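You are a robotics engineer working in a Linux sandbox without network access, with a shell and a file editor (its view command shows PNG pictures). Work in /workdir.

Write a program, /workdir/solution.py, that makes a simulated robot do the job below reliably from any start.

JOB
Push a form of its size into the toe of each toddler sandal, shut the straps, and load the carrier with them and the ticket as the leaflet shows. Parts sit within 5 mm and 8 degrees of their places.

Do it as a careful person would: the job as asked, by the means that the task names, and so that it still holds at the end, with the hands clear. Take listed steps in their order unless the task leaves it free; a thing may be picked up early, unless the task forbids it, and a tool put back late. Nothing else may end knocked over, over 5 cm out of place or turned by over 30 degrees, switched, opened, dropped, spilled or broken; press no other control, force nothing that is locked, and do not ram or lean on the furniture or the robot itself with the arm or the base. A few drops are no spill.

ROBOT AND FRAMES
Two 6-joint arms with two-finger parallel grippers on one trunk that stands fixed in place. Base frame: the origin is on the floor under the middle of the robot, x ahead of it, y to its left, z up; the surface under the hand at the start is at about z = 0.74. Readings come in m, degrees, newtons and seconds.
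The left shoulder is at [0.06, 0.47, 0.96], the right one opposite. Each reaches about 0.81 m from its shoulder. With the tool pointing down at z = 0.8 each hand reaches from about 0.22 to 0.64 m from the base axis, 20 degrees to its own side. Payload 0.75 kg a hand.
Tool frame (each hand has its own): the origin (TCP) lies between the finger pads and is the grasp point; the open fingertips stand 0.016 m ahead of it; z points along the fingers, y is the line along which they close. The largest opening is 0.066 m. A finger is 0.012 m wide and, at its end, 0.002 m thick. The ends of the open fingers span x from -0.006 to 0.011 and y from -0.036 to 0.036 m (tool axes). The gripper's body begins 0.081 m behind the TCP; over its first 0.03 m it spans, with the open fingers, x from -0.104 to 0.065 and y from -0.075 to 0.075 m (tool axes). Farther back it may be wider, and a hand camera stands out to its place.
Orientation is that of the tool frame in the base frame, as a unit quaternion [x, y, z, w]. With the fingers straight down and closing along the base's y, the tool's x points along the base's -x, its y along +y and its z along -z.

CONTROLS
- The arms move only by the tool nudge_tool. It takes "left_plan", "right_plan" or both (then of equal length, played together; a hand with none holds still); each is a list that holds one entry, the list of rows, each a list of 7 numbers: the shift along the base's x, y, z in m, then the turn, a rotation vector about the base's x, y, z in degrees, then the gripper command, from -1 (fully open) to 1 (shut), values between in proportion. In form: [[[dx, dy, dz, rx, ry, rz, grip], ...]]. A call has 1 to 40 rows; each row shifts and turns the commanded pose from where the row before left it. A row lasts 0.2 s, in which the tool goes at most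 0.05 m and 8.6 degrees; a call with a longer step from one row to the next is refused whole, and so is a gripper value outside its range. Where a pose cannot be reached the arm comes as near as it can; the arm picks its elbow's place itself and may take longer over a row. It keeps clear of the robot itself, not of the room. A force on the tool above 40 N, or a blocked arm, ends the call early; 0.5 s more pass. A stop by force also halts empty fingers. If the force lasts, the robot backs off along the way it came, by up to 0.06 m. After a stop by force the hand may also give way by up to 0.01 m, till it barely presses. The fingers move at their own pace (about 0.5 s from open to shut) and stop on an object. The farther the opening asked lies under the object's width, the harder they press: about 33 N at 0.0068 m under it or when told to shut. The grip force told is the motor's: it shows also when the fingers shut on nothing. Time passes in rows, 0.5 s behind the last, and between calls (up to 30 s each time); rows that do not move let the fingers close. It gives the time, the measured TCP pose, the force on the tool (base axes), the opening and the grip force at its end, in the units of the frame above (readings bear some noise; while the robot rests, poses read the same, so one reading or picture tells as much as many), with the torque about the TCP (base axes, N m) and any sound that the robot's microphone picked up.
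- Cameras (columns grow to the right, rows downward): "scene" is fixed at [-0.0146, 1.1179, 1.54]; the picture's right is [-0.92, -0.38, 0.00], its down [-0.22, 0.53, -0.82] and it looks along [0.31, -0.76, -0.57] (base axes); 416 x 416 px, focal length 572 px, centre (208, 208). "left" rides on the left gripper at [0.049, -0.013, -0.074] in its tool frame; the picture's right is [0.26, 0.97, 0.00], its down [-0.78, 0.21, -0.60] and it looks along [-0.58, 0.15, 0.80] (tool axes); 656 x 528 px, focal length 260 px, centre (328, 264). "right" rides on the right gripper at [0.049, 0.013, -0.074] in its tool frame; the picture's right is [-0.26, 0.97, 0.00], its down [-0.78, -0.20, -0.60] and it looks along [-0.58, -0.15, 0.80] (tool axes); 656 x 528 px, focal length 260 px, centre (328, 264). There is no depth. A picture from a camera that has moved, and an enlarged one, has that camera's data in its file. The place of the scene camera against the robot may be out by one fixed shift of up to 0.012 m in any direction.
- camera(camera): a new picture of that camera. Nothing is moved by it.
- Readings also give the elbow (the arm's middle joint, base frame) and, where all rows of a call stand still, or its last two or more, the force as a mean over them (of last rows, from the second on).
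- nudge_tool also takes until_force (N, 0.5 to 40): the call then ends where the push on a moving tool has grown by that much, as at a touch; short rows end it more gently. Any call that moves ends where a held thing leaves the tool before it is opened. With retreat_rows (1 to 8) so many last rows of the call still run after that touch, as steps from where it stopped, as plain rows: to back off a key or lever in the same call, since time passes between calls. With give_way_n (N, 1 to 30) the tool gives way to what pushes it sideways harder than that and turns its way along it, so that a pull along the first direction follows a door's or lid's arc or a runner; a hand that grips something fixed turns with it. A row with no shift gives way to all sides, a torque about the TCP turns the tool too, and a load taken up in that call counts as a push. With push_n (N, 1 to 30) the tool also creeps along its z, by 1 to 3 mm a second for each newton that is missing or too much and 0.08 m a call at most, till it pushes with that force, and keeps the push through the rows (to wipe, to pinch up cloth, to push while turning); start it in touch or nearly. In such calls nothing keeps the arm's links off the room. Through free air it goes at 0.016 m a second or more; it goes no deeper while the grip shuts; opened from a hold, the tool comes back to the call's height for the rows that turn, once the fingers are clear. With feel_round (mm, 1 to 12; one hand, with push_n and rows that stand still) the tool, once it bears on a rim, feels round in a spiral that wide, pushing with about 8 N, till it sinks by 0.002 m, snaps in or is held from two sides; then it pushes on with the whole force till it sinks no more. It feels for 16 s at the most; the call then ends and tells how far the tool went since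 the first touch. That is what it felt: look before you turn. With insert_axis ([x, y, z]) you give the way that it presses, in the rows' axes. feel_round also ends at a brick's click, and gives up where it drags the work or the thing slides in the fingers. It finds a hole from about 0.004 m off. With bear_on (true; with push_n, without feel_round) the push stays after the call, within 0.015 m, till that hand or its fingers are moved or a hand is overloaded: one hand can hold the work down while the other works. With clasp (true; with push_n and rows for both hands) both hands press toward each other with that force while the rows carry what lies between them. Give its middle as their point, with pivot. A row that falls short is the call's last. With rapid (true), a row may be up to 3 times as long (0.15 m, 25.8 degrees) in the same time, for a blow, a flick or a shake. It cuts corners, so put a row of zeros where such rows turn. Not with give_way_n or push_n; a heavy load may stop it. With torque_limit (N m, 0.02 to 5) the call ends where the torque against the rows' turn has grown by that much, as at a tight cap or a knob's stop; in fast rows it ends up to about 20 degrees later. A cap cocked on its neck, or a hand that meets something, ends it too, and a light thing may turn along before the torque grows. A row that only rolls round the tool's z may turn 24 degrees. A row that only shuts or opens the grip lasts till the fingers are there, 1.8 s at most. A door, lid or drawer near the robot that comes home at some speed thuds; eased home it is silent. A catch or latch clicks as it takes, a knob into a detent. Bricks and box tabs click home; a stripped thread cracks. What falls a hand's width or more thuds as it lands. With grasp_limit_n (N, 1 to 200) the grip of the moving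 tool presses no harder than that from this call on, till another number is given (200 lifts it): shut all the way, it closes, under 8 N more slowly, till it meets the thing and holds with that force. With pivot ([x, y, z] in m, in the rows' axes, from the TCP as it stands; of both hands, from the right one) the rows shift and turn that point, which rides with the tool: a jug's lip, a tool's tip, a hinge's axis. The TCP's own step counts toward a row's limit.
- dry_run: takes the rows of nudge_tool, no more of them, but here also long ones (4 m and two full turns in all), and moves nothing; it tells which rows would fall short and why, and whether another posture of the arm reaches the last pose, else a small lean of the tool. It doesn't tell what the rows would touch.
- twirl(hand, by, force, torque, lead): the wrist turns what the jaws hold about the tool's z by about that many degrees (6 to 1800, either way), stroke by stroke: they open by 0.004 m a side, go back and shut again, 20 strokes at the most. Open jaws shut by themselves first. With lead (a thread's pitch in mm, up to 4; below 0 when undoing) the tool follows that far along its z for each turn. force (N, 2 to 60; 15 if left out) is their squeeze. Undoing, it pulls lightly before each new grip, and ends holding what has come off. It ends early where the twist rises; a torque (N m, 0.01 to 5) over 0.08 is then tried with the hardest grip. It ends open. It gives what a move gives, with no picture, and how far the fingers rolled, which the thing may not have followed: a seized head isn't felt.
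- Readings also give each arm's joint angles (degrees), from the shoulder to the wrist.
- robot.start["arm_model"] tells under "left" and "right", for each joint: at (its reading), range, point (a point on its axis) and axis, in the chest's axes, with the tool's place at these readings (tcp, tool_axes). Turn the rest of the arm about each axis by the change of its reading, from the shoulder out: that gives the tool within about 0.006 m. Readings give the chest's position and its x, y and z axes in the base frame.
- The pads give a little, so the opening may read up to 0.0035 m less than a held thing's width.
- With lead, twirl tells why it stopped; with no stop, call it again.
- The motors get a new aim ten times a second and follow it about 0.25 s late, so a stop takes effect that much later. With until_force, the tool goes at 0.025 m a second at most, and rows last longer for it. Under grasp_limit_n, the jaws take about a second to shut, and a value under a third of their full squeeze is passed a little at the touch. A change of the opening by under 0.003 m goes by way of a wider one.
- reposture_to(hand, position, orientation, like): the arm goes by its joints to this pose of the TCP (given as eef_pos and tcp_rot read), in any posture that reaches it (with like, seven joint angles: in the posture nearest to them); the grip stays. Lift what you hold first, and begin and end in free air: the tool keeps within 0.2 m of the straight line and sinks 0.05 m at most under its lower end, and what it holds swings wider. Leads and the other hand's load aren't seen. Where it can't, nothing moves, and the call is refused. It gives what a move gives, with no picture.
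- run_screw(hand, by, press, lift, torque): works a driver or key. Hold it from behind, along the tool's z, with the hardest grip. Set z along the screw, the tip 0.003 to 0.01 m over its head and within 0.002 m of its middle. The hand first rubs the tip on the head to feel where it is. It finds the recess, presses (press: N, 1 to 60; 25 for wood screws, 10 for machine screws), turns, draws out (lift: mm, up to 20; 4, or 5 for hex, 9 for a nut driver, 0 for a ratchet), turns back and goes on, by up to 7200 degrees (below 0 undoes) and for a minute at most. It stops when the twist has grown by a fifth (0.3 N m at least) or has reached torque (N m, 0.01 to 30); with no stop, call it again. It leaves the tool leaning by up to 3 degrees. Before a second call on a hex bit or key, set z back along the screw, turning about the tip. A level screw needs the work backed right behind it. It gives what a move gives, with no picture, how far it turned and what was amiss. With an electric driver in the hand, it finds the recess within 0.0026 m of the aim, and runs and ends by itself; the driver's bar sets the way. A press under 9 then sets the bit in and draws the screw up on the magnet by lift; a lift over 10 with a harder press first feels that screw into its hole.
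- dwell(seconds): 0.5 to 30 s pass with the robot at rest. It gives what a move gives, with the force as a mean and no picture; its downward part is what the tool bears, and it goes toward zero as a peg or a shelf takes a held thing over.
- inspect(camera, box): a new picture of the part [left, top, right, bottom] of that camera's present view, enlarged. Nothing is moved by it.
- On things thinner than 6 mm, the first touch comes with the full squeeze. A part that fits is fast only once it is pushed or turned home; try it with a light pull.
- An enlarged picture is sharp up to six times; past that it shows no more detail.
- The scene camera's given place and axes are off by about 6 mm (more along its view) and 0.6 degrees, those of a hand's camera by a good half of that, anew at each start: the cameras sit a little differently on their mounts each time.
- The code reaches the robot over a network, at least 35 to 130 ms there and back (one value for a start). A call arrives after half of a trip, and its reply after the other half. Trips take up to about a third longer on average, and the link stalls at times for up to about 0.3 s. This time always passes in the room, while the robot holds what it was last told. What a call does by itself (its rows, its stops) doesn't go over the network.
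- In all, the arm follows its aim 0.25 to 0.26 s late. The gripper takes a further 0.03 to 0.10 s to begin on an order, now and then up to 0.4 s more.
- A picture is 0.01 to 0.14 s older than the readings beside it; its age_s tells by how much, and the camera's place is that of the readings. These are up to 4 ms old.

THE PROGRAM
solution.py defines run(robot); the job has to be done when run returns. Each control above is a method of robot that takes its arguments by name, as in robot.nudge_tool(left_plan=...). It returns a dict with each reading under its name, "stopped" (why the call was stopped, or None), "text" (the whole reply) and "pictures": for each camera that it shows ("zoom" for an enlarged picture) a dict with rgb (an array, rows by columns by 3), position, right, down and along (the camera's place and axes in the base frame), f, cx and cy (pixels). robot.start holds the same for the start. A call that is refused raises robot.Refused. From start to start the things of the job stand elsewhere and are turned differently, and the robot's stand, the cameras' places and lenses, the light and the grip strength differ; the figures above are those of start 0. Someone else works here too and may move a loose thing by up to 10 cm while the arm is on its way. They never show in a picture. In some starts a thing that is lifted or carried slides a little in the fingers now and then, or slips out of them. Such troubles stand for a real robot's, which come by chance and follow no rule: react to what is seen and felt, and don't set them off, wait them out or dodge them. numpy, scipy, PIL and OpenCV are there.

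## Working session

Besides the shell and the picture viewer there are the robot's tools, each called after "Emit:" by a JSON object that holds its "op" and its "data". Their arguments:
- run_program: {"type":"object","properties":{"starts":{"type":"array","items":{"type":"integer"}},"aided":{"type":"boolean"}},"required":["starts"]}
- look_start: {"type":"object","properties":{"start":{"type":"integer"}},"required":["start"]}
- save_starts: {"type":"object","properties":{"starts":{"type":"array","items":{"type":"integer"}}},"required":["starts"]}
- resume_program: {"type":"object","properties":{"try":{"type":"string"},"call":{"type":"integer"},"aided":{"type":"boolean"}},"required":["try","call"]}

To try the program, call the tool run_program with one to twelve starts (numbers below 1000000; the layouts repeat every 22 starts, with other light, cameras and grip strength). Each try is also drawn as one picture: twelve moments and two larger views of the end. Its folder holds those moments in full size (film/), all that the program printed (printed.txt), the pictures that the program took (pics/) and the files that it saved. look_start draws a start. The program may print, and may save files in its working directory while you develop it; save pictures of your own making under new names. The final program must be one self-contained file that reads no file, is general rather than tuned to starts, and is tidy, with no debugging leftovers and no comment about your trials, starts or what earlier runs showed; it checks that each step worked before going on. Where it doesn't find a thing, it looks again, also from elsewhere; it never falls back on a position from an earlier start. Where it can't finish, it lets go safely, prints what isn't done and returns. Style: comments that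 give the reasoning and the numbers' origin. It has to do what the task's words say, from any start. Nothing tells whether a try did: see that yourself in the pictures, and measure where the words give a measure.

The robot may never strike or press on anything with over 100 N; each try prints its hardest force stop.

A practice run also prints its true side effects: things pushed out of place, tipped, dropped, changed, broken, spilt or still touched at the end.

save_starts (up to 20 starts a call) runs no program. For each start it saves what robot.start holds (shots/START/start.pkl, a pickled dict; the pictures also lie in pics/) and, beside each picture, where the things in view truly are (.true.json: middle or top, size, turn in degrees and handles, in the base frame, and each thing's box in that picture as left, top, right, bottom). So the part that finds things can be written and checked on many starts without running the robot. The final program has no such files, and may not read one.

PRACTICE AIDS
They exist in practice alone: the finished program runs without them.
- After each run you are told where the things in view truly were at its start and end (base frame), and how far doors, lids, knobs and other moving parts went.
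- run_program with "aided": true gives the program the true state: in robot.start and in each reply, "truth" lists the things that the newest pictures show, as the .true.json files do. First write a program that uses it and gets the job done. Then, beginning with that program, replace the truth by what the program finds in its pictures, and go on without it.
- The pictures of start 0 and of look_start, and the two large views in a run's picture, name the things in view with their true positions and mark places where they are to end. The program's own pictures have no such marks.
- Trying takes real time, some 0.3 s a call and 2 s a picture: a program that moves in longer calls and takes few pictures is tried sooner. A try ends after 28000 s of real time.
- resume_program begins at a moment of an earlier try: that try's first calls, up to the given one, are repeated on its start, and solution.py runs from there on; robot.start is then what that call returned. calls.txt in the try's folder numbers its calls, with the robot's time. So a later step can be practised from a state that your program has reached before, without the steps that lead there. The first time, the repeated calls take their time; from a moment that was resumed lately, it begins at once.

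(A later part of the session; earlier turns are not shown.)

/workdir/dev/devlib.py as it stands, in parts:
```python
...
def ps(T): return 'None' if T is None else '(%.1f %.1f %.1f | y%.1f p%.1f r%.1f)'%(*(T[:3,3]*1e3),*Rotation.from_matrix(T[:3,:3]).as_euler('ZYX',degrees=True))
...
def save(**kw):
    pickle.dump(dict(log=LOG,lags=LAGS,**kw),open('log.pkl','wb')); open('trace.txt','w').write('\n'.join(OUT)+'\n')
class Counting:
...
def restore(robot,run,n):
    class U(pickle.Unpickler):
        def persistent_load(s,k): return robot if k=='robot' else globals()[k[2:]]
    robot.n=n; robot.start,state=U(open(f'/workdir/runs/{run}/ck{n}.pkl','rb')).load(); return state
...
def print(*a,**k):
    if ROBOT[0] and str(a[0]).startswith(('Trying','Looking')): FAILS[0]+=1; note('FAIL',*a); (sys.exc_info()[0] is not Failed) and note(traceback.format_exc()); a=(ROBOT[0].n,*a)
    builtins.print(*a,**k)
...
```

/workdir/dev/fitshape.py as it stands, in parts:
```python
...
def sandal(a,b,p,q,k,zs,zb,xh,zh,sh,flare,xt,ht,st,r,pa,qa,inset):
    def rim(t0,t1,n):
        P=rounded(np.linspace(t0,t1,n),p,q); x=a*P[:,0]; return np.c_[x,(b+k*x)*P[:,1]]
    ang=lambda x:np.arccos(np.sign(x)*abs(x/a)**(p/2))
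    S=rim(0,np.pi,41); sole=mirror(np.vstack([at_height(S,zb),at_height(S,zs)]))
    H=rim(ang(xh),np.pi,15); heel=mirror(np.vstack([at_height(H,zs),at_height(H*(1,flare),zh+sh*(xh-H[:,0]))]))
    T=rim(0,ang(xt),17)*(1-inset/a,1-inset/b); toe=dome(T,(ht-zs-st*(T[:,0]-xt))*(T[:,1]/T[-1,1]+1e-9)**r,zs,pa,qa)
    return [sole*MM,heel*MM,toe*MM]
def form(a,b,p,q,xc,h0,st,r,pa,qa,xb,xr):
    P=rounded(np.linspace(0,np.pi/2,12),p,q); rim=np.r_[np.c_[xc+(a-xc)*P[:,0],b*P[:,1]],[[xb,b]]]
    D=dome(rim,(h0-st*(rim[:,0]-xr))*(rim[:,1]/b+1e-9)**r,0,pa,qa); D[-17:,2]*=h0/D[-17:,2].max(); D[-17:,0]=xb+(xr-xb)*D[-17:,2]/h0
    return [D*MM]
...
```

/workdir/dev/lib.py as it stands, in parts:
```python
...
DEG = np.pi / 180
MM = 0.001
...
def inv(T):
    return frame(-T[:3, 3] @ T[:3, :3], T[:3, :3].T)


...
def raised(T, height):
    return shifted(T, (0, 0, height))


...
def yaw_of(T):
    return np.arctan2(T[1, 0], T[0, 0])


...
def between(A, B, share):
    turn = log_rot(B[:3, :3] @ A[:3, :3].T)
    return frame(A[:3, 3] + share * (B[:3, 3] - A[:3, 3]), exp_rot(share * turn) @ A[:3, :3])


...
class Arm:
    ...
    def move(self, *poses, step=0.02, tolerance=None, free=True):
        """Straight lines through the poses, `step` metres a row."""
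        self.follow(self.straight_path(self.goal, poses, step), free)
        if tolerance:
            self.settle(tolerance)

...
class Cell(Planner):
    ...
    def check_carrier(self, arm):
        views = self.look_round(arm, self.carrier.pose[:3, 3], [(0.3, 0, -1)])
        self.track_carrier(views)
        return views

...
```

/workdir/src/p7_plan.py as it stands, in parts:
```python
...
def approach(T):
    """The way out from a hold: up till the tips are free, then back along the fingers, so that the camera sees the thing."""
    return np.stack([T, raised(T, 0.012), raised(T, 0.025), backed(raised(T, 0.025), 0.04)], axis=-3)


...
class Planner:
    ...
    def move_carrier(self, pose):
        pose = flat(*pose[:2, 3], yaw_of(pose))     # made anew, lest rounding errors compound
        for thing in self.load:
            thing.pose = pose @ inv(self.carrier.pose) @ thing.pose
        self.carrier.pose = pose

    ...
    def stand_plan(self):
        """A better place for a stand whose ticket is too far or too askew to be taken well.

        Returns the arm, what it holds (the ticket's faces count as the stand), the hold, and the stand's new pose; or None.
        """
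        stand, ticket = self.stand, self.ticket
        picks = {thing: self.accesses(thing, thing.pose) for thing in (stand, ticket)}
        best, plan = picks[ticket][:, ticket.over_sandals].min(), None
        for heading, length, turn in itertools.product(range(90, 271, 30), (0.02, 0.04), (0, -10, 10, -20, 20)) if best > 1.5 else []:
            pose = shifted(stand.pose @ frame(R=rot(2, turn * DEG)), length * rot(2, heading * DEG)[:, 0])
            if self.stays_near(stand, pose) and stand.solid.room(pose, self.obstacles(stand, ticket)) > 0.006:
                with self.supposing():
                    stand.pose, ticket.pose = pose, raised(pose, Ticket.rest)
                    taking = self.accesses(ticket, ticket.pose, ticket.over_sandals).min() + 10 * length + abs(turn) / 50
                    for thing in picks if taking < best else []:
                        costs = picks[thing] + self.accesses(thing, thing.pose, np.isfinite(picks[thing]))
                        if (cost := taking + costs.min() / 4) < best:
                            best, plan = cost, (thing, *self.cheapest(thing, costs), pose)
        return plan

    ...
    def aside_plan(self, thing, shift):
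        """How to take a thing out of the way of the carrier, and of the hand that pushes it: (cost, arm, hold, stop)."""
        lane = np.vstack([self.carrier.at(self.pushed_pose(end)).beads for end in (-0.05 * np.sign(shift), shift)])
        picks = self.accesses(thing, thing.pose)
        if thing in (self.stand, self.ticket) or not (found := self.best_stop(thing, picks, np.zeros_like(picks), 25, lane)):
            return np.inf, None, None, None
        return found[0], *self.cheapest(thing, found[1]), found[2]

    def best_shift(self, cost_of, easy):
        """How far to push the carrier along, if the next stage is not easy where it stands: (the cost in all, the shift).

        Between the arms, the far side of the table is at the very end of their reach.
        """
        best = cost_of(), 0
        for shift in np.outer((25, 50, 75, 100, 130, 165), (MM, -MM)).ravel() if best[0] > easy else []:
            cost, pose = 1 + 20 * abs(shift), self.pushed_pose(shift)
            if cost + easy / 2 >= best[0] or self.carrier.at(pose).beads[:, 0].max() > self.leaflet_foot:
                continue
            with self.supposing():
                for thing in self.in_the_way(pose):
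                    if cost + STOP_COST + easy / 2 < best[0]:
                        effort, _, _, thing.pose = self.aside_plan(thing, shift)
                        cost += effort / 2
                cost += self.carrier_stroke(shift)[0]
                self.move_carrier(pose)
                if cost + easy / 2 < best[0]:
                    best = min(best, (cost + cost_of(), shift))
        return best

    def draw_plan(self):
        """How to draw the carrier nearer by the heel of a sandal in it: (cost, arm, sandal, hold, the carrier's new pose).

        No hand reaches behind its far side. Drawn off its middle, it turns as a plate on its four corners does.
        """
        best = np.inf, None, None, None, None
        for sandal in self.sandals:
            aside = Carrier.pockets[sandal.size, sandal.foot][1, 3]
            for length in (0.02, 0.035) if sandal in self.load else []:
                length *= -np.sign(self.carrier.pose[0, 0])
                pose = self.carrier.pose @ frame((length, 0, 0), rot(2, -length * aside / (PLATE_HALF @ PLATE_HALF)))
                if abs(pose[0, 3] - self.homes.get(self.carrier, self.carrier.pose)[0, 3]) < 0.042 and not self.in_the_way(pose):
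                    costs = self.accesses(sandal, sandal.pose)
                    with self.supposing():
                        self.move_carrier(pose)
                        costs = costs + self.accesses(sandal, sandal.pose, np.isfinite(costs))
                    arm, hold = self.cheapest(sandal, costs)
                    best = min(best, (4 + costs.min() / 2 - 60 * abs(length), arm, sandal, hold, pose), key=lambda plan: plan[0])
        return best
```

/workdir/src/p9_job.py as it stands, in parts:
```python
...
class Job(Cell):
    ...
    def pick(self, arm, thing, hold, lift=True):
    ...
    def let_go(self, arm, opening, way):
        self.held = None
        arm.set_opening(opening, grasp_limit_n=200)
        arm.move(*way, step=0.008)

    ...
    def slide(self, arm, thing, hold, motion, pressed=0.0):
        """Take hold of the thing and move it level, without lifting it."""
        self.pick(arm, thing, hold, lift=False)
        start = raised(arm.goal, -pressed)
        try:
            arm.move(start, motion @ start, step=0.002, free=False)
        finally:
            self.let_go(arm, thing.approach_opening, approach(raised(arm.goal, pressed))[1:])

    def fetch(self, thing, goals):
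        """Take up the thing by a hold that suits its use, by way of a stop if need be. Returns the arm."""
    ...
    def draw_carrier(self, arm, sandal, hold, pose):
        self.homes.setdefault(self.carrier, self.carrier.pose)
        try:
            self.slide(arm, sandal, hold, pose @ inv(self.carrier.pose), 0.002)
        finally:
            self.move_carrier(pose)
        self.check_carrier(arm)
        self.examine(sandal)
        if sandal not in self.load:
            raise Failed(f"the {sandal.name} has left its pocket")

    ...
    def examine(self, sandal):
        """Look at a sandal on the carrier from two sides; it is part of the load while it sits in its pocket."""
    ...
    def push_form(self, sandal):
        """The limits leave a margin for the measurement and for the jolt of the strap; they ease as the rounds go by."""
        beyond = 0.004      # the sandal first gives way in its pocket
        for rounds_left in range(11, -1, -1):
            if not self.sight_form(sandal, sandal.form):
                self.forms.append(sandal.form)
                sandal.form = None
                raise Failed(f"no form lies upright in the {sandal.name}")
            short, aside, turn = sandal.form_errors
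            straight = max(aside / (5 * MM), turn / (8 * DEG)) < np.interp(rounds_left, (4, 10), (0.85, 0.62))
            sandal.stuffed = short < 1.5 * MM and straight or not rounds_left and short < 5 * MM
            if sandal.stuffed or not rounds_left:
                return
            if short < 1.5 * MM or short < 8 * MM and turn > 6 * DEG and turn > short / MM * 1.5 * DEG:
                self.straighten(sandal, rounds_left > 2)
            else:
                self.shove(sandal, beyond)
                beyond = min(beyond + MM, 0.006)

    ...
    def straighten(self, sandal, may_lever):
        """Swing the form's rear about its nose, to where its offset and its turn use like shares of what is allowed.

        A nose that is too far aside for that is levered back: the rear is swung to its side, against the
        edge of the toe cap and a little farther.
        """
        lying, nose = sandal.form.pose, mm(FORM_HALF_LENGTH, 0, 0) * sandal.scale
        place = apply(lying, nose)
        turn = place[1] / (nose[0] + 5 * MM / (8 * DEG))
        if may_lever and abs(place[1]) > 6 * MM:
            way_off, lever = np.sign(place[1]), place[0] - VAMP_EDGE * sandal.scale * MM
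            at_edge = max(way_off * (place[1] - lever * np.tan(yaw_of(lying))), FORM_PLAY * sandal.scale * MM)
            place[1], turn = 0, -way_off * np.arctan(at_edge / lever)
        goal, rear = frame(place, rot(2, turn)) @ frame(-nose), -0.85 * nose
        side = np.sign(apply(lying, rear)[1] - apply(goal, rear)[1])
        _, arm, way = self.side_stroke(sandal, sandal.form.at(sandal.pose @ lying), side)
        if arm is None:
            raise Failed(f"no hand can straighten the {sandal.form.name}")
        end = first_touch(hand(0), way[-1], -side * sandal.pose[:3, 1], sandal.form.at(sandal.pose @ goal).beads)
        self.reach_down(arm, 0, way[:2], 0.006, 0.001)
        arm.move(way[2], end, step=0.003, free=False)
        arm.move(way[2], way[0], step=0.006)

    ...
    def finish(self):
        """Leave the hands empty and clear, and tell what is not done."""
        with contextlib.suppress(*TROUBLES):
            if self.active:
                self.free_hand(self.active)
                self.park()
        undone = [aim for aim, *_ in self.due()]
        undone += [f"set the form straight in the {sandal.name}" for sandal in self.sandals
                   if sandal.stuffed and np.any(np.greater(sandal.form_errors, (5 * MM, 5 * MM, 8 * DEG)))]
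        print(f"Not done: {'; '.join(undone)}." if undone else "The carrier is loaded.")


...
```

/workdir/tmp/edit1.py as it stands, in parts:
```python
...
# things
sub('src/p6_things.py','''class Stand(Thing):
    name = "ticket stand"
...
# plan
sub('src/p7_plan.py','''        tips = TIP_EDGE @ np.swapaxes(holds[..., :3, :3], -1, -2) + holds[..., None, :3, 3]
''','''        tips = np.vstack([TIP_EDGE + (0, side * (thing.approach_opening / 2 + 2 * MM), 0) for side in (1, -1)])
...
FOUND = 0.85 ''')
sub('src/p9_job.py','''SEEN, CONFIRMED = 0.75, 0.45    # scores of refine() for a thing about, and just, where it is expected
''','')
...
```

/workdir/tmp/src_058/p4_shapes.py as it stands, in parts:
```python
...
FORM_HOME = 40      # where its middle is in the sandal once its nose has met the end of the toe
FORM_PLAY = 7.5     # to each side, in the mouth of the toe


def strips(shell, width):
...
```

```bash
cd /workdir && cat dev/e14.py; sed -n 80,140p dev/devlib.py; cat src/p2_arm.py
```

```text
RESUME=('058_start128',162)
def tr(j,arm,tag):
    T={t['name']:t for t in j.robot.truth or []}; print(tag,[(k[:12],t['centre'],t.get('yaw'),t.get('now')) for k,t in T.items() if 'carrier' in k or 'pink left' in k or 'large' in k and t['centre'][2]>.77])
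def run(robot):
    robot=Counting(robot); j,_=restore(robot,*RESUME); s=j.sandals[0]
    j.shut_strap(s); arm=j.active; tr(j,arm,'strap')
    for press in .007,.011,.015:
        tips=[mm(-96,-8,z) for z in (110,80,50,25,18)]
        c,arm,way=j.stroke(*tip_ways(j.carrier.pose,tips,slants(range(0,360,30),range(-20,41,10),range(-30,31,10))),0,j.obstacles(j.carrier),j.carrier.pose[:3,0]*-.03)
        j.reach_down(arm,0,way); d=raised(way[-1],-.006-press); e=shifted(d,j.carrier.pose[:3,0]*-.025)
        arm.move(d,step=.003,free=False); arm.move(e,step=.002,free=False); lag=(arm.pose[:3,3]-e[:3,3])*1e3
        arm.move(raised(e,.03),step=.004,free=False); p0=j.carrier.pose
        j.move_carrier(shifted(p0,j.carrier.pose[:3,0]*-.012)); j.check_carrier(arm); print(press,c,arm.name,ps(way[-1]),lag.round(1),ps(inv(p0)@j.carrier.pose)); tr(j,arm,'drag')
    save()
            tr=''
            if T and S: d=rot(2,-(S[0]['yaw']+90)*DEG)@np.subtract(T[0]['centre'],S[0]['centre'])*1e3; tr='true (%.1f %.1f %.1f) y%d tilt %d'%(d[0]-7*s.scale,d[1],d[2],(T[0]['yaw']-S[0]['yaw']+180)%360-180,T[0]['tilt'])
            note('   form',ps(inv(s.pose)@p),'score',*['%.2f'%e[0] for e in _last[2:]],tr)
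            for l in LOG[-2:]: l.setdefault('ov',[]).extend(apply(p,q) for q in form.parts); l.setdefault('fits',[]).append((form.name,p,(p,sc,0),hiding,ON_TABLE,None,len(LOG)-1,'form'))
Job.sight_form=sight_form
for _n in 'is_seated'.split(): trace(Job,_n,True)
_follow=Arm.follow
def follow(self,path,free=True,band=1.0):
    trim=0.; q0=self.joints.copy(); _follow(self,path,free,band); d=difference(self.pose,self.goal)
    LAGS.append(dict(n=self.robot.n,arm=self.name,tag=callers(3,2),q0=q0,path=np.array(path),q=self.joints.copy(),slack=self.slack.copy(),free=free,trim=trim,d=d,stick=self.stick.copy(),op=self.opening,grip=self.grip,lead=self.lead(self.wanted)+trim,command=self.command))
    if np.linalg.norm(d[:3])>.003 or not(free or np.any(trim)): note('   lag',callers(3,2),(d[:3]*1e3).round(1),(d[3:]/DEG).round(1),'op',self.opening)
Arm.follow=follow
_chk=Job.check_grip
def check_grip(self,arm): note('   grip',arm.opening); _chk(self,arm)
Job.check_grip=check_grip
_seated=Job.is_seated
def is_seated(self,s,v): note('   off',ps(inv(self.carrier.place_of(s))@s.pose)); return _seated(self,s,v)
Job.is_seated=is_seated
_sa=Sandal.strap_angle
def strap_angle(self,views):
    a=_sa(self,views)
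    if ROBOT[0]: note('   strap %.0f'%(a/DEG),[t['now'] for t in ROBOT[0].truth or [] if 'strap' in t['name'] and ('left' in t['name'])==(self.foot>0) and ('pink' in t['name'])==(self.size==24)])
    return a
Sandal.strap_angle=strap_angle
class _P(pickle.Pickler):
    def persistent_id(s,o):
        if isinstance(o,Counting): return 'robot'
        if (isinstance(o,type) or callable(o)) and globals().get(getattr(o,'__name__',None)) is o and getattr(o,'__module__',0)==Arm.__module__: return 'c:'+o.__name__
def checkpoint(robot,state,tag=''):
    for a in state[0].arms: a.reply={k:v for k,v in a.reply.items() if k!='pictures'}
    with open(f'ck{robot.n}.pkl','wb') as f: _P(f).dump((robot.start,state))
    note('CHECKPOINT',robot.n,tag)
def restore(robot,run,n):
    class U(pickle.Unpickler):
        def persistent_load(s,k): return robot if k=='robot' else globals()[k[2:]]
    robot.n=n; robot.start,state=U(open(f'/workdir/runs/{run}/ck{n}.pkl','rb')).load(); return state
def true_form(j,arm,s,tag):
    j.look(arm); tr=j.robot.truth or []
    T=sorted([t for t in tr if 'toe form' in t['name']],key=lambda t:np.linalg.norm(np.subtract(t['centre'],s.pose[:3,3])))
    S=[t for t in tr if t['name'].endswith('toddler sandal') and np.linalg.norm(np.subtract(t['centre'],s.pose[:3,3]))<.05]
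    if T and S:
        d=rot(2,-(S[0]['yaw']+90)*DEG)@np.subtract(T[0]['centre'],S[0]['centre'])*1e3
        note('   TRUE',tag,'(%.1f %.1f %.1f) y%d tilt %d'%(d[0]-7*s.scale,d[1],d[2],T[0]['yaw']-S[0]['yaw'],T[0]['tilt']),'tool',ps(inv(s.pose)@arm.pose),'op',arm.opening)
_attempt=Job.attempt; FAILS=[0]
def attempt(self,aim,*a):
    if FAILS[0]>7: raise RuntimeError('too many failures')
    checkpoint(self.robot,(self,0),aim); return _attempt(self,aim,*a)
Job.attempt=attempt
import builtins
def print(*a,**k):
    if ROBOT[0] and str(a[0]).startswith(('Trying','Looking')): FAILS[0]+=1; note('FAIL',*a); (sys.exc_info()[0] is not Failed) and note(traceback.format_exc()); a=(ROBOT[0].n,*a)
    builtins.print(*a,**k)
_cl=Job.check_load
def check_load(self,views):
    _last.clear(); L=list(self.load); _cl(self,views)
    if L: note('   load',[t.name for t in L if t not in self.load],*['%.2f'%e[0] for e in _last],'of',len(L))
Job.check_load=check_load
_find=Job.find
def find(self,wanted,views):
    r=_find(self,wanted,views)
    if r or any(t.pose is None for t in wanted): note('   find',[(t.name,t.pose is not None) for t in wanted],'doubt',brief(r))


# ---------------------------------------------------------------- the arms

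# Link sizes, worked out from robot.start["arm_model"]; the upper arm is cranked.
UPPER_ARM, CRANK, FOREARM, HAND = 0.30585, 11.23 * DEG, 0.3, 0.1997
JOINTS = [0, 1, 3, 4, 5, 6]         # the third of the seven readings is a dummy
# Working range of the joints: some degrees inside their stops, and away from the straight
# elbow and the straight wrist, where small steps of the tool need large ones of the joints.
JOINT_LOW = np.array([-120, -60, 22, -150, 10, -168]) * DEG
JOINT_HIGH = np.array([120, 68, 145, 150, 120, 168]) * DEG
# Expected size of the errors that calibration solves for, in the order of Arm.errors:
# joint zeros, camera shift and turn on its mount, shift and tilt of the arm's foot.
ERROR_SIZES = np.r_[np.array([1.5, 1.5, 1.5, 4, 2, 2]) * DEG, [4 * MM] * 3, [0.4 * DEG] * 3,
                    [5 * MM] * 3, [0.4 * DEG] * 2]
# The joints are soft: they sag under the arm's weight (per N m) and stick inside a band
# (at no load, and per N m). Measured by stepping each joint to and fro in free air.
SAG = np.array([0, 0.17, 0.095, 0.65, 0.35, 0]) * DEG
STICK = np.array([0.2, 0.6, 0.57, 0.1, 0.22, 0.28]) * DEG
STICK_PER_LOAD = np.array([0, 0.085, 0, 0, 0, 0]) * DEG
SCATTER = np.repeat([0.8 * MM, 0.2 * DEG], 3)       # of the tool's pose, when all that is made up for
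ROW_SHIFT, ROW_TURN = 0.049, 8.4 * DEG      # just inside what one row may do
FULL_OPENING = 0.066
# The hand behind the fingers (mm, tool axes), measured in pictures of one hand taken by the other:
# rail, camera, camera bracket, motor, wrist. Each is grown by 4 mm, since it swings more than the tips do.
HAND_BODY = [box((x0 - 4, x1 + 4), (-y - 4, y + 4), (4 - near, -4 - far)) * MM for x0, x1, y, near, far in [
    (-30, 22, 75, 68, 90), (22, 66, 25, 62, 100), (-120, -42, 25, 92, 145), (-42, 28, 32, 90, 200), (-45, 45, 45, 160, 245)]]
# The robot keeps its hands off its own platform; dry runs put that limit at x = 0.172 and z = 0.84.
PLATFORM_FRONT, PLATFORM_TOP = 0.178, 0.848
HAND_PROBES = np.unique(np.vstack([(part[:, None] + part).reshape(-1, 3) / 2 for part in HAND_BODY[:3]]), axis=0)


class Arm:
    """One arm: calibrated kinematics, and moves that make up for sag and friction.

    Poses are true tool poses in the table's frame; joint angles are as the motors read them.
    """

    def __init__(self, robot, name):
        self.robot, self.name, self.reply = robot, name, robot.start
        self.side = 1 if name == "left" else -1
        model = robot.start["arm_model"][name]
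        self.shoulder = np.add(robot.start["chest position"], model["point"][1])
        self.errors = np.zeros(len(ERROR_SIZES))
        self.joints = np.array(model["at"])[JOINTS] * DEG
        self.mount = inv(self.ideal_pose(self.joints)) @ stated_camera_pose(robot.start["pictures"][name])
        self.wanted = self.joints.copy()
        self.command = self.ideal_pose(self.joints - SAG * self.weight_torques(self.joints))
        self.slack = np.zeros(6)            # the side of its friction band that each joint is on, -1 to 1
        self.stick = STICK.copy()
        # Covariance of the errors of the two things that are learnt on the way: command and stick.
        self.doubt = np.diag(np.r_[5 * SCATTER, [0.1 * DEG] * 6] ** 2)
        self.grip = -1.0
        self.clicks = 0                     # heard during this arm's moves
        self.whites = []                    # the table's colour in this hand's pictures

    # -- kinematics

    def links(self, q):
        """Elbow, wrist and the orientations of shoulder, forearm, wrist and tool."""
        s = -self.side
        turret = rot(2, s * q[0])
        elbow = self.shoulder + UPPER_ARM * turret @ rot(1, q[1] + CRANK)[:, 2]
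        forearm = turret @ rot(1, q[1] + q[2]) @ rot(2, s * q[3])
        tool = forearm @ rot(1, q[4]) @ rot(2, s * q[5])
        return elbow, elbow + FOREARM * forearm[:, 2], turret, forearm, tool

    def ideal_pose(self, q):
        _, wrist, _, _, tool = self.links(q)
        return frame(wrist + HAND * tool[:, 2], tool)

    def ideal_joints(self, T):
        """Inverse of ideal_pose with the elbow up, for a pose or an array of them; NaN when out of reach."""
        s = -self.side
        x, y, z = np.moveaxis(T[..., :3, 3] - HAND * T[..., :3, 2] - self.shoulder, -1, 0)
        cosine = (x * x + y * y + z * z - UPPER_ARM ** 2 - FOREARM ** 2) / (2 * UPPER_ARM * FOREARM)
        bend, azimuth = np.arccos(np.where(np.abs(cosine) <= 1, cosine, np.nan)), np.arctan2(y, x)
        upper = np.arctan2(np.hypot(x, y), z) - np.arctan2(FOREARM * np.sin(bend), UPPER_ARM + FOREARM * cosine)
        ca, sa, cp, sp = np.cos(azimuth), np.sin(azimuth), np.cos(upper + bend), np.sin(upper + bend)
        forearm = np.array([[ca * cp, sa * cp, -sp], [-sa, ca, 0 * ca], [ca * sp, sa * sp, cp]])
        M = np.einsum("ij...,...jk->ik...", forearm, T[..., :3, :3])
        return np.stack([s * azimuth, upper - CRANK, bend + CRANK, s * np.arctan2(M[1, 2], M[0, 2]),
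                         np.arccos(np.clip(M[2, 2], -1, 1)), s * np.arctan2(M[2, 1], -M[2, 0])], axis=-1)

    def foot(self, errors):
        tilt = exp_rot([errors[15], errors[16], 0])
        return frame(self.shoulder + errors[12:15] - tilt @ self.shoulder, tilt)

    def tool_pose(self, q, errors=None):
        errors = self.errors if errors is None else errors
        return self.foot(errors) @ self.ideal_pose(q + errors[:6])

    def camera_mount(self, errors=None):
        errors = self.errors if errors is None else errors
        return frame(self.mount[:3, 3] + errors[6:9], exp_rot(errors[9:12]) @ self.mount[:3, :3])

    def camera_pose(self, q, errors=None):
        return self.tool_pose(q, errors) @ self.camera_mount(errors)

    def solve(self, poses):
        """Joint readings that put the tool at the poses."""
        return self.ideal_joints(inv(self.foot(self.errors)) @ poses) - self.errors[:6]

    def margin(self, poses):
        """How far the joints are inside their working range at the poses; negative outside it.

        Near the platform, 2 mm of room count as a degree.
        """
        poses = np.asarray(poses)
        q = self.solve(poses)
        margin = np.array(np.nan_to_num(np.minimum(q - JOINT_LOW, JOINT_HIGH - q).min(axis=-1), nan=-1.0))
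        near = (margin > -5 * DEG) & (poses[..., 0, 3] < PLATFORM_FRONT + 0.2)
        x, z = (poses[near][:, k, :3] @ HAND_PROBES.T + poses[near][:, k, 3:] for k in (0, 2))
        margin[near] = np.minimum(margin[near], np.maximum(x - PLATFORM_FRONT, z - PLATFORM_TOP).min(axis=1) / (2 * MM) * DEG)
        return margin

    def weight_torques(self, q):
        """Gravity's torque on each joint, from rough link masses (the scale is absorbed in SAG)."""
        elbow, wrist, turret, forearm, tool = self.links(q)
        hand = (0.9, wrist + tool @ (-0.01, 0, 0.09))
        lower = (0.75, elbow + 0.6 * (wrist - elbow))
        upper = (0.8, self.shoulder + 0.7 * (elbow - self.shoulder))

        def about(axis, point, *loads):
            lever = sum(mass * (centre - point) for mass, centre in loads)
            return 9.81 * (axis[1] * lever[0] - axis[0] * lever[1])

        return np.array([0, about(turret[:, 1], self.shoulder, upper, lower, hand),
                         about(turret[:, 1], elbow, lower, hand), about(-self.side * forearm[:, 2], wrist, hand),
                         about(forearm[:, 1], wrist, hand), 0])

    # -- readings

    @property
    def pose(self):
        return self.tool_pose(self.joints)

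    @property
    def goal(self):
        """Where the last move was meant to end."""
        return self.tool_pose(self.wanted)

    @property
    def opening(self):
        return self.reply[self.name + "_opening"]

    def take_reading(self, reply):
        self.reply = reply
        self.clicks += any("heard" in line and "click" in line for line in reply["text"].splitlines())
        coarse = np.array(reply[self.name + "_joint angles"])[JOINTS] * DEG
        # The position is told more finely than the joint angles, so the angles are worked back from it.
        q = self.ideal_joints(frame(reply[self.name + "_eef_pos"], self.ideal_pose(coarse)[:3, :3]))
        self.joints = q if np.abs(q - coarse).max() < 1 * DEG else coarse

    # -- moves

    def send(self, commands, **options):
        """Play commanded poses, one a row, split where a row would be too long."""
        rows, last = [], self.command
        for T in commands:
            shift, turn = T[:3, 3] - last[:3, 3], log_rot(T[:3, :3] @ last[:3, :3].T)
            parts = int(max(np.linalg.norm(shift) / ROW_SHIFT, np.linalg.norm(turn) / ROW_TURN)) + 1
            rows += [[*(shift / parts).tolist(), *(turn / parts / DEG).tolist(), self.grip]] * parts
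            last = T
        self.command = last
        for first in range(0, len(rows), 40):
            try:
                reply = self.robot.nudge_tool(**{self.name + "_plan": [rows[first:first + 40]]}, **options)
            except self.robot.Refused as refusal:
                reply = dict(self.reply, stopped=str(refusal), text="")
            self.take_reading(reply)
            if reply["stopped"] or "out of reach" in reply["text"]:
                self.rebase()
                raise Failed(f"the {self.name} arm was stopped: {reply['stopped'] or 'out of reach'}")

    def rebase(self):
        """After a stop the robot holds about the pose that it reads; the next free move tells how nearly."""
        self.command = self.ideal_pose(self.joints)
        self.wanted, self.slack = self.joints.copy(), np.zeros(6)
        self.doubt[:6, :6] += np.diag((15 * SCATTER) ** 2)

    def lead(self, q):
        """The joint command that brings the joints to q: ahead by the sag and by the friction band."""
        load = self.weight_torques(q)
        return q - SAG * load + self.slack * (self.stick + STICK_PER_LOAD * np.abs(load))

    def follow(self, path, free=True, band=1.0):
        """Run through joint angles, one set a row. In free air the lag that is left over is learnt."""
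        commands, last = [], self.joints
        for q in path:
            self.slack = np.clip(self.slack + (q - last) / (0.04 * DEG), -band, band)
            commands.append(self.ideal_pose(self.lead(q)))
            last = q
        self.wanted = last
        self.send(commands + commands[-1:])
        if free:
            self.learn()

    def learn(self):
        """One step of a Kalman filter on the tool's miss, which errors of command and stick add up to."""
        wanted = self.ideal_pose(self.wanted)
        per_joint = [difference(self.ideal_pose(self.wanted + 1e-4 * step), wanted) / 1e-4 for step in np.eye(6)]
        slopes = np.c_[np.eye(6), -np.transpose(per_joint) * self.slack]
        self.doubt[:6, :6] += np.diag((0.5 * SCATTER) ** 2)
        spread = slopes @ self.doubt @ slopes.T + np.diag(SCATTER ** 2)
        miss = difference(self.ideal_pose(self.joints), wanted)
        # A miss of over three standard deviations is likelier a touch, so it counts the less the larger it is.
        spread *= max(miss @ np.linalg.solve(spread, miss) / 9, 1)
        gain = self.doubt @ slopes.T @ np.linalg.inv(spread)
        x = gain @ miss
        self.command = frame(self.command[:3, 3] + x[:3], exp_rot(x[3:6]) @ self.command[:3, :3])
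        self.stick += x[6:]
        self.doubt -= gain @ slopes @ self.doubt

    def settle(self, tolerance):
        """Close in on the goal until the tool is within the tolerance; its height counts half."""
        misses = []
        for _ in range(7):
            miss = difference(self.pose, self.goal)
            if np.linalg.norm(miss * (1, 1, 0.5, 0.05, 0.05, 0.1)) < tolerance:
                break
            # In free air a miss stays under 8 mm, and it shrinks or changes sides. Any other is a touch: pushing on would lean on something.
            misses.append(miss[:3])
            if np.linalg.norm(miss[:3]) > 0.012 or len(misses) > 2 and min(misses @ unit(miss[:3])) > 0.0045:
                raise Failed(f"something is in the way of the {self.name} hand")
            self.follow([self.wanted], band=0.75)       # a joint that is led across its whole band overshoots

    def straight_path(self, last, poses, step):
        rows = []
        for T in poses:
            distance, angle = gap(last, T)
            count = int(max(distance / step, angle / min(8 * step, 7 * DEG))) + 1
            rows += [between(last, T, (k + 1) / count) for k in range(count)]
            last = T
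        if self.margin(rows).min() < -2 * DEG:
            raise Failed(f"the {self.name} arm cannot reach along its way")
        return list(self.solve(rows))

    def move(self, *poses, step=0.02, tolerance=None, free=True):
        """Straight lines through the poses, `step` metres a row."""
        self.follow(self.straight_path(self.goal, poses, step), free)
        if tolerance:
            self.settle(tolerance)

    def joint_path(self, start, end, step=0.035):
        """Joint angles blended from start to end, easing in and out."""
        swing = np.abs(end - start)
        count = int(max(swing @ (0.6, 0.6, 0.4, 0.15, 0.2, 0) / step, np.linalg.norm(swing[2:]) / (6.5 * DEG))) + 3
        speeds = np.minimum(np.minimum(np.arange(count), np.arange(count)[::-1]) + 1, 3)
        return [start + share * (end - start) for share in np.cumsum(speeds) / speeds.sum()]

    def swing(self, T):
        """By the joints to T; only for poses high above the table."""
        if self.margin(T) < 0:
            raise Failed(f"the {self.name} arm cannot reach its lookout")
        self.follow(self.joint_path(self.wanted, self.solve(T)))

    def set_opening(self, opening, **options):
        self.grip = float(np.clip(1 - 2 * opening / FULL_OPENING, -1, 1))
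        self.send([self.command] * 3, **options)
```

```bash
cd /workdir && cp -r src tmp/src_060 && python3 - <<'E'
import sys; sys.path.insert(0,'dev'); from ed import *
sub('src/p4_shapes.py','''FORM_PLAY = 7.5     # to each side, in the mouth of the toe
''','''FORM_PLAY = 7.5     # to each side, in the mouth of the toe
ALLOWED = np.array([5 * MM, 8 * DEG])       # the offset and the turn within which a part is to sit
''')
sub('src/p6_things.py','''    @property
    def form_errors(self):
        """How far its form is short of home, off its axis, and turned."""
        x, y, _ = self.form.pose[:3, 3]
        return FORM_HOME * self.scale * MM - x, abs(y), abs(yaw_of(self.form.pose))
''','''    @property
    def form_errors(self):
        """How far its form is short of home, off its axis, and turned."""
        x, y, _ = self.form.pose[:3, 3]
        return np.array([FORM_HOME * self.scale * MM - x, y, yaw_of(self.form.pose)])

    @property
    def form_aim(self):
        """The offset and turn to aim at: as the strap catches, the form's rear slides some 2 mm toward the hinge."""
        return self.foot * np.array([1 * MM, -1 * DEG])
''')
sub('src/p9_job.py','''            short, aside, turn = sandal.form_errors
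            straight = max(aside / (5 * MM), turn / (8 * DEG)) < np.interp(rounds_left, (4, 10), (0.85, 0.62))
''','''            errors = sandal.form_errors
            short, turn = errors[0], abs(errors[2])
            straight = np.max(np.abs(errors[1:] - sandal.form_aim) / ALLOWED) < np.interp(rounds_left, (3, 9), (0.78, 0.55))
''')
sub('src/p9_job.py','''        turn = place[1] / (nose[0] + 5 * MM / (8 * DEG))
''','''        (aside, askew), ratio = sandal.form_aim, ALLOWED[0] / ALLOWED[1]
        turn = (place[1] - aside + ratio * askew) / (nose[0] + ratio)
''')
sub('src/p9_job.py','''np.any(np.greater(sandal.form_errors, (5 * MM, 5 * MM, 8 * DEG)))]''','''np.any(np.abs(sandal.form_errors) > ALLOWED[[0, 0, 1]])]''')
sub('src/p7_plan.py','''                    best = min(best, (4 + costs.min() / 2 - 60 * abs(length), arm, sandal, hold, pose), key=lambda plan: plan[0])
''','''                    cost = 4 + costs.min() / 2 - 60 * abs(length) + 3 * sandal.latched      # its form could not be set right again
                    best = min(best, (cost, arm, sandal, hold, pose), key=lambda plan: plan[0])
''')
sub('src/p7_plan.py','''Returns the arm, what it holds (the ticket's faces count as the stand), the hold, and the stand's new pose; or None.''','''Returns what to hold (the ticket's faces count as the stand), the arm, the hold, and the stand's new pose; or None.''')
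sub('src/p7_plan.py','''                        effort, _, _, thing.pose = self.aside_plan(thing, shift)
                        cost += effort / 2
''','''                        effort, _, _, stop = self.aside_plan(thing, shift)
                        cost, thing.pose = cost + effort / 2, thing.pose if stop is None else stop
''')
E
grep -n "form_errors" src/*.py dev/devlib.py | cut -c1-140
cat > dev/e14.py <<'E'
RESUME=('058_start115',215)
def tr(j,arm,tag):
    T={t['name']:t for t in j.robot.truth or []}; print(tag,[(k[:12],t['centre'],t.get('yaw'),t.get('tilt')) for k,t in T.items() if 'strap' not in k and ('carrier' in k or 'pink' in k or 'large' in k and t['centre'][2]>.77)])
def run(robot):
    robot=Counting(robot); j,_=restore(robot,*RESUME)
    j.check_carrier(j.arms[0]); tr(j,0,'start')
    for press in .009,.013:
        j.homes[j.carrier]=j.carrier.pose
        c,arm,s,hold,pose=j.draw_plan(); p0=j.carrier.pose; print(press,c,arm.name,s.name,ps(hold),ps(inv(p0)@pose))
        j.pick(arm,s,hold,lift=False); g=arm.goal; start=raised(g,-press); end=pose@inv(p0)@start
        arm.move(start,step=.002,free=False); print('  f',arm.reply[arm.name+'_force'],((arm.pose-arm.goal)[:3,3]*1e3).round(1))
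        for k in .33,.67,1:
            arm.move(between(start,end,k),step=.002,free=False); print('  f',arm.reply[arm.name+'_force'],((arm.pose-arm.goal)[:3,3]*1e3).round(1))
        arm.move(raised(arm.pose,-.001),step=.003,free=False)
        j.let_go(arm,s.approach_opening,approach(raised(end,press))[1:])
        j.move_carrier(pose); j.check_carrier(arm); print('  moved',ps(inv(p0)@j.carrier.pose)); j.examine(s); print('  seated',s in j.load); tr(j,arm,'drawn')
        if s not in j.load: break
    save()
E
./mk.sh e14
```

```text
src/p6_things.py:208:    def form_errors(self):
src/p9_job.py:299:            errors = sandal.form_errors
src/p9_job.py:546:                   if sandal.stuffed and np.any(np.abs(sandal.form_errors) > ALLOWED[[0, 0, 1]])]
```

Emit:
{"op": "resume_program", "data": {"try": "058_start115", "call": 215, "aided": true}}

```text
start 115: the program ran to its end; ended at 706 s after 45 calls; force stops 0; side effects: none; picture: runs/061_start115/film.png
truly, at the start (base frame, m): sandal carrier middle [0.584, 0.02, 0.754], turned -97.0 degrees; pink left toddler sandal middle [0.416, -0.379, 0.77], turned 7.0 degrees; large toe form middle [0.318, 0.185, 0.757], turned -48.0 degrees; pink right toddler sandal middle [0.635, 0.368, 0.77], turned 139.0 degrees; large toe form middle [0.386, -0.069, 0.757], turned 34.0 degrees; yellow left toddler sandal middle [0.661, -0.445, 0.767], turned -115.0 degrees; small toe form middle [0.365, 0.062, 0.756], turned 133.0 degrees; yellow right toddler sandal middle [0.441, 0.355, 0.767], turned -136.0 degrees; small toe form middle [0.368, -0.215, 0.756], turned -143.0 degrees; lot ticket middle [0.575, -0.312, 0.785], turned -121.0 degrees; pink left toddler sandal strap middle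 [0.477, -0.356, 0.797], turned to 95.1 degrees (shut 0.0, open 125.0); ticket stand middle [0.575, -0.312, 0.752], turned -121.0 degrees
truly, at the end (base frame, m): sandal carrier middle [0.543, 0.027, 0.754], turned -93.0 degrees; pink left toddler sandal middle [0.534, 0.185, 0.778], turned -92.0 degrees; large toe form middle [0.318, 0.185, 0.757], turned -48.0 degrees; pink right toddler sandal middle [0.525, 0.072, 0.78], turned -94.0 degrees; yellow left toddler sandal middle [0.661, -0.445, 0.767], turned -115.0 degrees; small toe form middle [0.365, 0.062, 0.756], turned 133.0 degrees; yellow right toddler sandal middle [0.441, 0.355, 0.767], turned -136.0 degrees; small toe form middle [0.368, -0.215, 0.756], turned -143.0 degrees; lot ticket middle [0.575, -0.312, 0.785], turned -121.0 degrees; pink right toddler sandal strap middle [0.544, 0.135, 0.803], turned to 93.2 degrees (shut 0.0, open 125.0); pink left toddler sandal strap middle [0.549, 0.187, 0.795], turned to -0.0 degrees (shut 0.0, open 125.0); yellow right toddler sandal strap middle [0.492, 0.384, 0.79], turned to 95.1 degrees (shut 0.0, open 125.0); leaflet middle [0.848, 0.02, 0.873], turned -95.0 degrees; ticket stand middle [0.575, -0.312, 0.752], turned -121.0 degrees
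truly, parts that move: pink left toddler sandal strap turns from 0 (shut) to 125 (open) degrees: 95.1 at the start, -0 to 99.8 on the way, -0 at the end; yellow right toddler sandal strap turns from 0 (shut) to 125 (open) degrees: 95.1 at the start, 95.1 to 95.1 on the way, 95.1 at the end; pink right toddler sandal strap turns from 0 (shut) to 125 (open) degrees: 95.1 at the start, 92.1 to 96.2 on the way, 93.2 at the end; yellow left toddler sandal strap turns from 0 (shut) to 125 (open) degrees: 95.1 at the start, 95.1 to 95.1 on the way, 95.1 at the end
start [('sandal carri', [0.585, 0.02, 0.754], -97.0, 0), ('pink left to', [0.586, 0.179, 0.778], -95.0, 0), ('large toe fo', [0.632, 0.171, 0.779], -92.0, 0), ('pink right t', [0.571, 0.068, 0.778], -96.0, 0)]
0.009 2.0718817139496974 left sandal 24 R (-46.3 -30.7 45.1 | y165.0 p20.0 r180.0) (-35.0 0.0 0.0 | y1.6 p0.0 r0.0)
  f [1.6, -1.6, 12.9] [ 1.6 -1.5  9.3]
  f [18.8, -15.5, -2.0] [ 7.   0.5 10. ]
  f [11.0, -9.8, -4.8] [ 6.9  1.1 10.2]
  f [15.4, -14.0, -2.5] [7.8 1.1 9.9]
  moved (-24.6 1.8 0.0 | y1.8 p0.0 r0.0)
  seated True
drawn [('sandal carri', [0.561, 0.025, 0.754], -95.0, 0), ('pink left to', [0.557, 0.183, 0.778], -94.0, 0), ('large toe fo', [0.604, 0.177, 0.779], -90.0, 0), ('pink right t', [0.545, 0.072, 0.778], -96.0, 0)]
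0.013 2.078927427957996 left sandal 24 R (-45.1 31.1 45.1 | y-165.0 p10.0 r-180.0) (-35.0 0.0 0.0 | y1.6 p0.0 r0.0)
  f [-9.1, 6.1, 17.7] [ 1.2 -2.4 14.1]
  f [15.7, -10.1, 1.9] [ 9.4 -0.8 14.7]
  f [5.9, -4.8, -1.3] [ 9.4 -1.3 14.4]
  f [16.5, -11.5, -0.2] [ 9.8 -1.1 14. ]
  moved (-17.9 0.1 0.0 | y2.1 p0.0 r0.0)
  seated False
drawn [('sandal carri', [0.543, 0.027, 0.754], -93.0, 0), ('pink left to', [0.534, 0.185, 0.778], -92.0, 0), ('large toe fo', [0.581, 0.18, 0.779], -88.0, 0), ('pink right t', [0.525, 0.072, 0.78], -94.0, 4)]
```

```bash
cd /workdir && python3 - <<'E'
import sys; sys.path.insert(0,'dev'); from ed import *
sub('src/p9_job.py','''            arm.move(start, motion @ start, step=0.002, free=False)
        finally:
            self.let_go(arm, thing.approach_opening, approach(raised(arm.goal, pressed))[1:])
''','''            arm.move(start, motion @ start, step=0.002, free=False)
            arm.move(arm.pose, step=0.003, free=False)      # lest the strained arm spring on as it lets go
        finally:
            self.let_go(arm, thing.approach_opening, approach(arm.pose)[1:])
''')
sub('src/p9_job.py','''            self.slide(arm, sandal, hold, pose @ inv(self.carrier.pose), 0.002)
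''','''            self.slide(arm, sandal, hold, pose @ inv(self.carrier.pose), 0.008)     # pressed down, or it climbs out of its pocket
''')
E
cat src/p8_cell.py; cat src/p*.py > solution.py; python3 -m py_compile solution.py; python3 -m pyflakes solution.py 2>&1 | head
```

```text
# ---------------------------------------------------------------- looking and getting about

# Heading, lean and side tilt (degrees, for the left hand) of the calibration views: spread so that every joint differs.
CALIBRATION_VIEWS = [(0, 10, -20), (-90, 10, 10), (170, -30, 0), (90, -10, -25), (-30, -15, 0)]
# Places (x, y, lean) for the left hand. The fingers hide much of the lower half of the picture, so it
# takes three lookouts to see one half of the table; the other three are for a second look.
LOOKOUTS = [(0.42, 0.09, 14), (0.32, 0.24, 2), (0.42, 0.38, 14)]
OTHER_LOOKOUTS = [(0.47, 0.22, 25), (0.36, 0.5, 8), (0.28, 0.06, 0)]
SIDE_BY_SIDE = [(0.53, -0.37, -0.77), (0.53, 0.37, -0.77)]      # lines of sight: 35 degrees to each side, 50 down
PARKED = (0.28, 0.46, 0)
SEEN, CONFIRMED = 0.75, 0.45    # scores of refine() for a thing about, and just, where it is expected


def high_pose(arm, x, y, lean):
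    return frame((x, y * arm.side, TABLE + 0.35), pointing(0, lean * DEG))


class Cell(Planner):
    """The two arms with their cameras, and what they have seen."""

    def __init__(self, robot):
        super().__init__([Arm(robot, "left"), Arm(robot, "right")])
        self.robot, self.active = robot, None
        self.held, self.hold = None, None       # what the active hand holds, and the tool's pose in that thing's frame

    def look(self, arm, target=None, radius=None):
        """A picture of the hand's whole view, or of `radius` round the target."""
        if target is None:
            return View(arm, self.robot.camera(camera=arm.name)["pictures"][arm.name], True)
        wide = self.robot.start["pictures"][arm.name]
        size = np.array(wide["rgb"].shape[1::-1])
        local = apply(inv(arm.camera_pose(arm.joints)), target)
        half = size / 2 * np.clip(1.15 * radius / local[2] * wide["f"] / (size[1] / 2), 1 / 6, 1)
        centre = np.clip(local[:2] / local[2] * wide["f"] + (wide["cx"], wide["cy"]), half, size - half)
        corners = [int(value) for value in np.r_[centre - half, centre + half]]
        return View(arm, self.robot.inspect(camera=arm.name, box=corners)["pictures"]["zoom"], False)

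    def travel(self, arm, goal):
        """Bring the hand to the goal. One arm works at a time; the other waits at its own side."""
        if self.active not in (None, arm):
            self.park()
        self.active = arm
        if self.held:
            path = self.carrying_route(arm, self.held, self.hold, goal)
        else:
            path = self.route(arm, hand(arm.opening), arm.goal, goal, self.obstacles(), CLEAR_HEIGHT, 0.02)
        if not path:
            raise Failed(f"there is no free way for the {arm.name} arm")
        arm.follow(path)

    def park(self):
        if self.active:
            self.travel(self.active, high_pose(self.active, *PARKED))
            self.active = None

    def open_up(self, arm):
        """Lift the empty hand clear of everything and open it fully, which frees the camera's view."""
        if arm is self.active and hand(FULL_OPENING).lowest(arm.goal) < TABLE + CLEAR_HEIGHT:
            arm.move(*self.overhead(arm, hand(FULL_OPENING), arm.goal, CLEAR_HEIGHT))
        if arm.grip > -1:
            arm.set_opening(FULL_OPENING, grasp_limit_n=200)

    def look_round(self, arm, target, directions, radius=None):
        """Pictures of the target, taken as nearly along the directions as the arm can."""
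        self.open_up(arm)
        poses, sights = (np.concatenate(found) for found in zip(*(self.viewpoints(arm, target, far) for far in (0.24, 0.29, 0.36))))
        if not len(poses):
            raise Failed(f"the {arm.name} hand finds no place to look from")
        costs, views = 4 * np.linalg.norm(poses[:, :3, 3] - target, axis=1), []
        for direction in directions:
            way = np.abs(arm.solve(poses) - arm.wanted).max(axis=1)
            best = np.argmin(costs + np.arccos(np.clip(sights @ unit(direction), -1, 1)) + 0.15 * way)
            self.travel(arm, poses[best])
            views.append(self.look(arm, *((target, radius) if radius else ())))
            costs += np.maximum(30 * DEG - np.arccos(np.clip(sights @ sights[best], -1, 1)), 0) * 2       # the next from elsewhere
        return views

    def in_front(self, thing):
        """The parts of the things that may hide this one. The ticket stands above all but the block that holds it."""
        if thing is self.ticket:
            return Holder().at(thing.pose).placed
        return [part for other in self.things if other not in (thing, self.carrier) and gap(other.pose, thing.pose)[0] < thing.radius + 0.15
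                for part in other.placed]

    # -- calibration

    def first_sighting(self, arm):
        for place in [LOOKOUTS[0], (0.42, 0.02, 22), (0.36, 0.02, 5), (0.45, 0.2, 20)]:
            arm.swing(high_pose(arm, *place))
            view = self.look(arm)
            carrier = rough_carrier_pose(view)
            if carrier is None:
                continue
            if self.carrier.pose is not None and abs(wrap(yaw_of(carrier) - yaw_of(self.carrier.pose))) > np.pi / 2:
                carrier = carrier @ HALF_TURN
            fit = fit_plate(view, carrier, (25, 12, 6, 3, 2))
            if fit:
                return view, carrier, fit
        raise Failed("the carrier is not to be seen")

    def calibrate(self):
        """The hands lie degrees off their readings. The carrier's outline, seen from all round, tells by how much."""
        sightings, places, views = [], [], []
        for arm in self.arms:
            arm.errors[:] = 0
            arm.set_opening(FULL_OPENING)
            arm.swing(high_pose(arm, *PARKED))
        for arm in self.arms:
            view, carrier, fit = self.first_sighting(arm)
            places = places or [carrier]
            sightings.append((arm, view.joints, 0, *fit))
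            misfit, used = adjust(self.arms, sightings, places), 0
            for heading, lean, side in CALIBRATION_VIEWS:
                self.carrier.pose = places[0]
                self.leaflet_foot = self.carrier.beads[:, 0].max() + 0.015
                wish = frame(R=pointing(heading * arm.side * DEG, lean * DEG, side * arm.side * DEG))
                options = [(gap(T, wish)[1] + 2 * aside, T) for aside in (0, 0.06, 0.12) for T in self.viewpoints(
                    arm, places[0][:3, 3] + (0, aside * arm.side, 0), 0.3, (heading + np.arange(-40, 41, 20)) * arm.side)[0]]
                if not options:
                    continue
                arm.swing(min(options, key=lambda option: option[0])[1])
                close = self.look(arm)
                fit = fit_plate(close, places[0], (30, 15, 8, 4, 2))
                if fit:
                    views.append(close)
                    sightings.append((arm, close.joints, 0, *fit))
                    misfit, used = adjust(self.arms, sightings, places), used + 1
            arm.swing(high_pose(arm, *PARKED))
            if used < 4 or misfit.max() > 4:
                raise Failed("the views of the carrier do not agree")
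        # The plate's outline is the same either way round; the white ticket holder tells which it is.
        rim = self.carrier.at(np.eye(4)).holder_beads[:, :3]
        for view in views:
            view.pose = view.arm.camera_pose(view.joints)
        self.carrier.pose = max(places[0], places[0] @ HALF_TURN,
                                key=lambda T: is_table(self.carrier.at(T).colours_in(views, rim)).mean())

    # -- finding things

    def track_carrier(self, views, reaches=(8, 4, 2)):
        """Follow the carrier, and its load with it, to where the views show it."""
        carrier, fits = self.carrier, []
        views = sorted(views, key=lambda view: -shown(view, carrier))[:3]
        for slack in 0, 0.03, 0.12:
            with self.supposing():
                if slack:
                    guesses = [carrier.at(carrier.pose @ frame(R=rot(2, turn * slack))) for turn in np.linspace(-6, 6, 21)]
                    self.move_carrier(search(views, guesses, slack)[0][1].pose)
                for rounds in (14, 8, 4), reaches:       # the load, which hides part of the plate, moves along in between
                    pose, share, length = fit_outline(views, carrier, rounds, hiding=self.in_front(carrier))
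                    self.move_carrier(pose)
            fits.append((share * (length > 0.25), pose))
            if fits[-1][0] > 0.75:      # its long sides alone, which fit anywhere along it, give up to 0.6
                break
        share, pose = max(fits, key=lambda fit: fit[0])
        if share < 0.45:
            raise Failed("the carrier is not where it was")
        self.move_carrier(pose)

    def candidates(self, kinds, place, views):
        """What may stand at the place, by the three best views of it: (score, thing), the best first."""
        guess = kinds[0].at(flat(*place, 0, self.support(place) + kinds[0].rest))
        views = best_views(views, guess)[:3]
        options = identify(views, kinds, guess.pose) if views else []
        for _, thing in list(options):
            if isinstance(thing, Form) and tilt_of(thing.pose) < DEG and gap(self.laid(thing).pose, thing.pose)[0] > MM:
                options.append(refine(views, self.laid(refine(views, self.laid(thing))[1])))
        return sorted(options, key=lambda option: -option[0])

    def find(self, wanted, views):
        """Give each of the wanted things, which are alike in colour, its place; None where there is none for it.

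        Returns the places that deserve a closer look.
        """
        kinds, places, spots = list({thing.name: thing for thing in wanted}.values()), [], []
        loaded = [apply(sandal.pose, sandal.parts[0]) for sandal in self.sandals
                  if sandal in self.load or sandal.form and sandal.pose is not None and sandal not in wanted]
        for view in views:
            for place in blobs(view, kinds[0]):
                if all(np.linalg.norm(place - other) > 0.03 for other in places) and not any(within(sole, place, 0) for sole in loaded):
                    places.append(place)
        found = [self.candidates(kinds, place, views) for place in places]
        for options in sorted(filter(None, found), key=lambda options: -options[0][0]):
            if all(gap(options[0][1].pose, other[0][1].pose)[0] > 0.04 for other in spots):
                spots.append(options)
        best = [[max((option for option in options if option[1].name == thing.name), key=lambda option: option[0], default=(0, thing))
                 for options in spots] for thing in wanted]
        enough, farthest = kinds[0].found, self.leaflet_foot + kinds[0].beyond
        scores = np.array([[score and score - 5 * max(seen.pose[0, 3] - farthest, 0) for score, seen in row] for row in best])
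        for thing in wanted:
            thing.pose = None
        for row, column in zip(*linear_sum_assignment(scores, maximize=True)):
            if scores[row, column] > enough:
                wanted[row].pose = best[row][column][1].pose
        lacking = any(thing.pose is None for thing in wanted)
        return [apply(seen.pose, seen.middle) for (score, seen), *_ in spots if seen.pose[0, 3] < farthest + 0.1
                and (lacking and 0.4 < score < enough + 0.15 or score > enough and tilt_of(seen.pose) > 40 * DEG)][:3]

    def nearest_arm(self, point):
        return min(self.arms, key=lambda arm: np.linalg.norm(arm.shoulder - point) - 0.12 * (arm is self.active))

    def check_carrier(self, arm):
        views = self.look_round(arm, self.carrier.pose[:3, 3], [(0.3, 0, -1)])
        self.track_carrier(views)
        return views

    def check_load(self, views):
        """Strike from the load the sandals that the views do not show in their places. From above, the ticket is a mere line."""
        for sandal in self.sandals:
            if sandal in self.load and (near := best_views(views, sandal)[:2]):
                score, seen = refine(near, sandal, hiding=self.in_front(sandal))
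                if score < CONFIRMED or gap(seen.pose, sandal.pose)[0] > 0.008:
                    self.load.remove(sandal)

    def survey(self):
        """Look over the whole table and find all that is not in its place on the carrier."""
        groups, views = [self.sandals[:2], self.sandals[2:], self.forms, [self.ticket]], []
        for lookouts in LOOKOUTS, OTHER_LOOKOUTS:
            for arm in sorted(self.arms, key=lambda arm: arm is not self.active):
                self.open_up(arm)
                for place in lookouts:
                    self.travel(arm, high_pose(arm, *place))
                    views.append(self.look(arm))
            if lookouts is LOOKOUTS:
                self.track_carrier(views, (14, 8))
                self.check_load(views + self.check_carrier(self.nearest_arm(self.carrier.pose[:3, 3])))
                groups = [[thing for thing in group if thing not in self.load] for group in groups]
            for group in filter(None, groups):
                if doubtful := self.find(group, views):
                    for place in doubtful:
                        with contextlib.suppress(Failed):
                            views += self.look_round(self.nearest_arm(place), place, SIDE_BY_SIDE, group[0].radius + 0.05)
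                    self.find(group, views)
            groups = [group for group in groups if any(thing.pose is None for thing in group)]
            if not groups:
                break
        if self.ticket.pose is not None and self.support(self.ticket.pose[:3, 3]) == TABLE:
            self.stand.pose = raised(self.ticket.pose, -Ticket.rest)
        if self.floor is None:
            self.floor = np.vstack([thing.beads for thing in self.things if thing not in (self.stand, self.ticket)])
python3.13: No module named pyflakes
```

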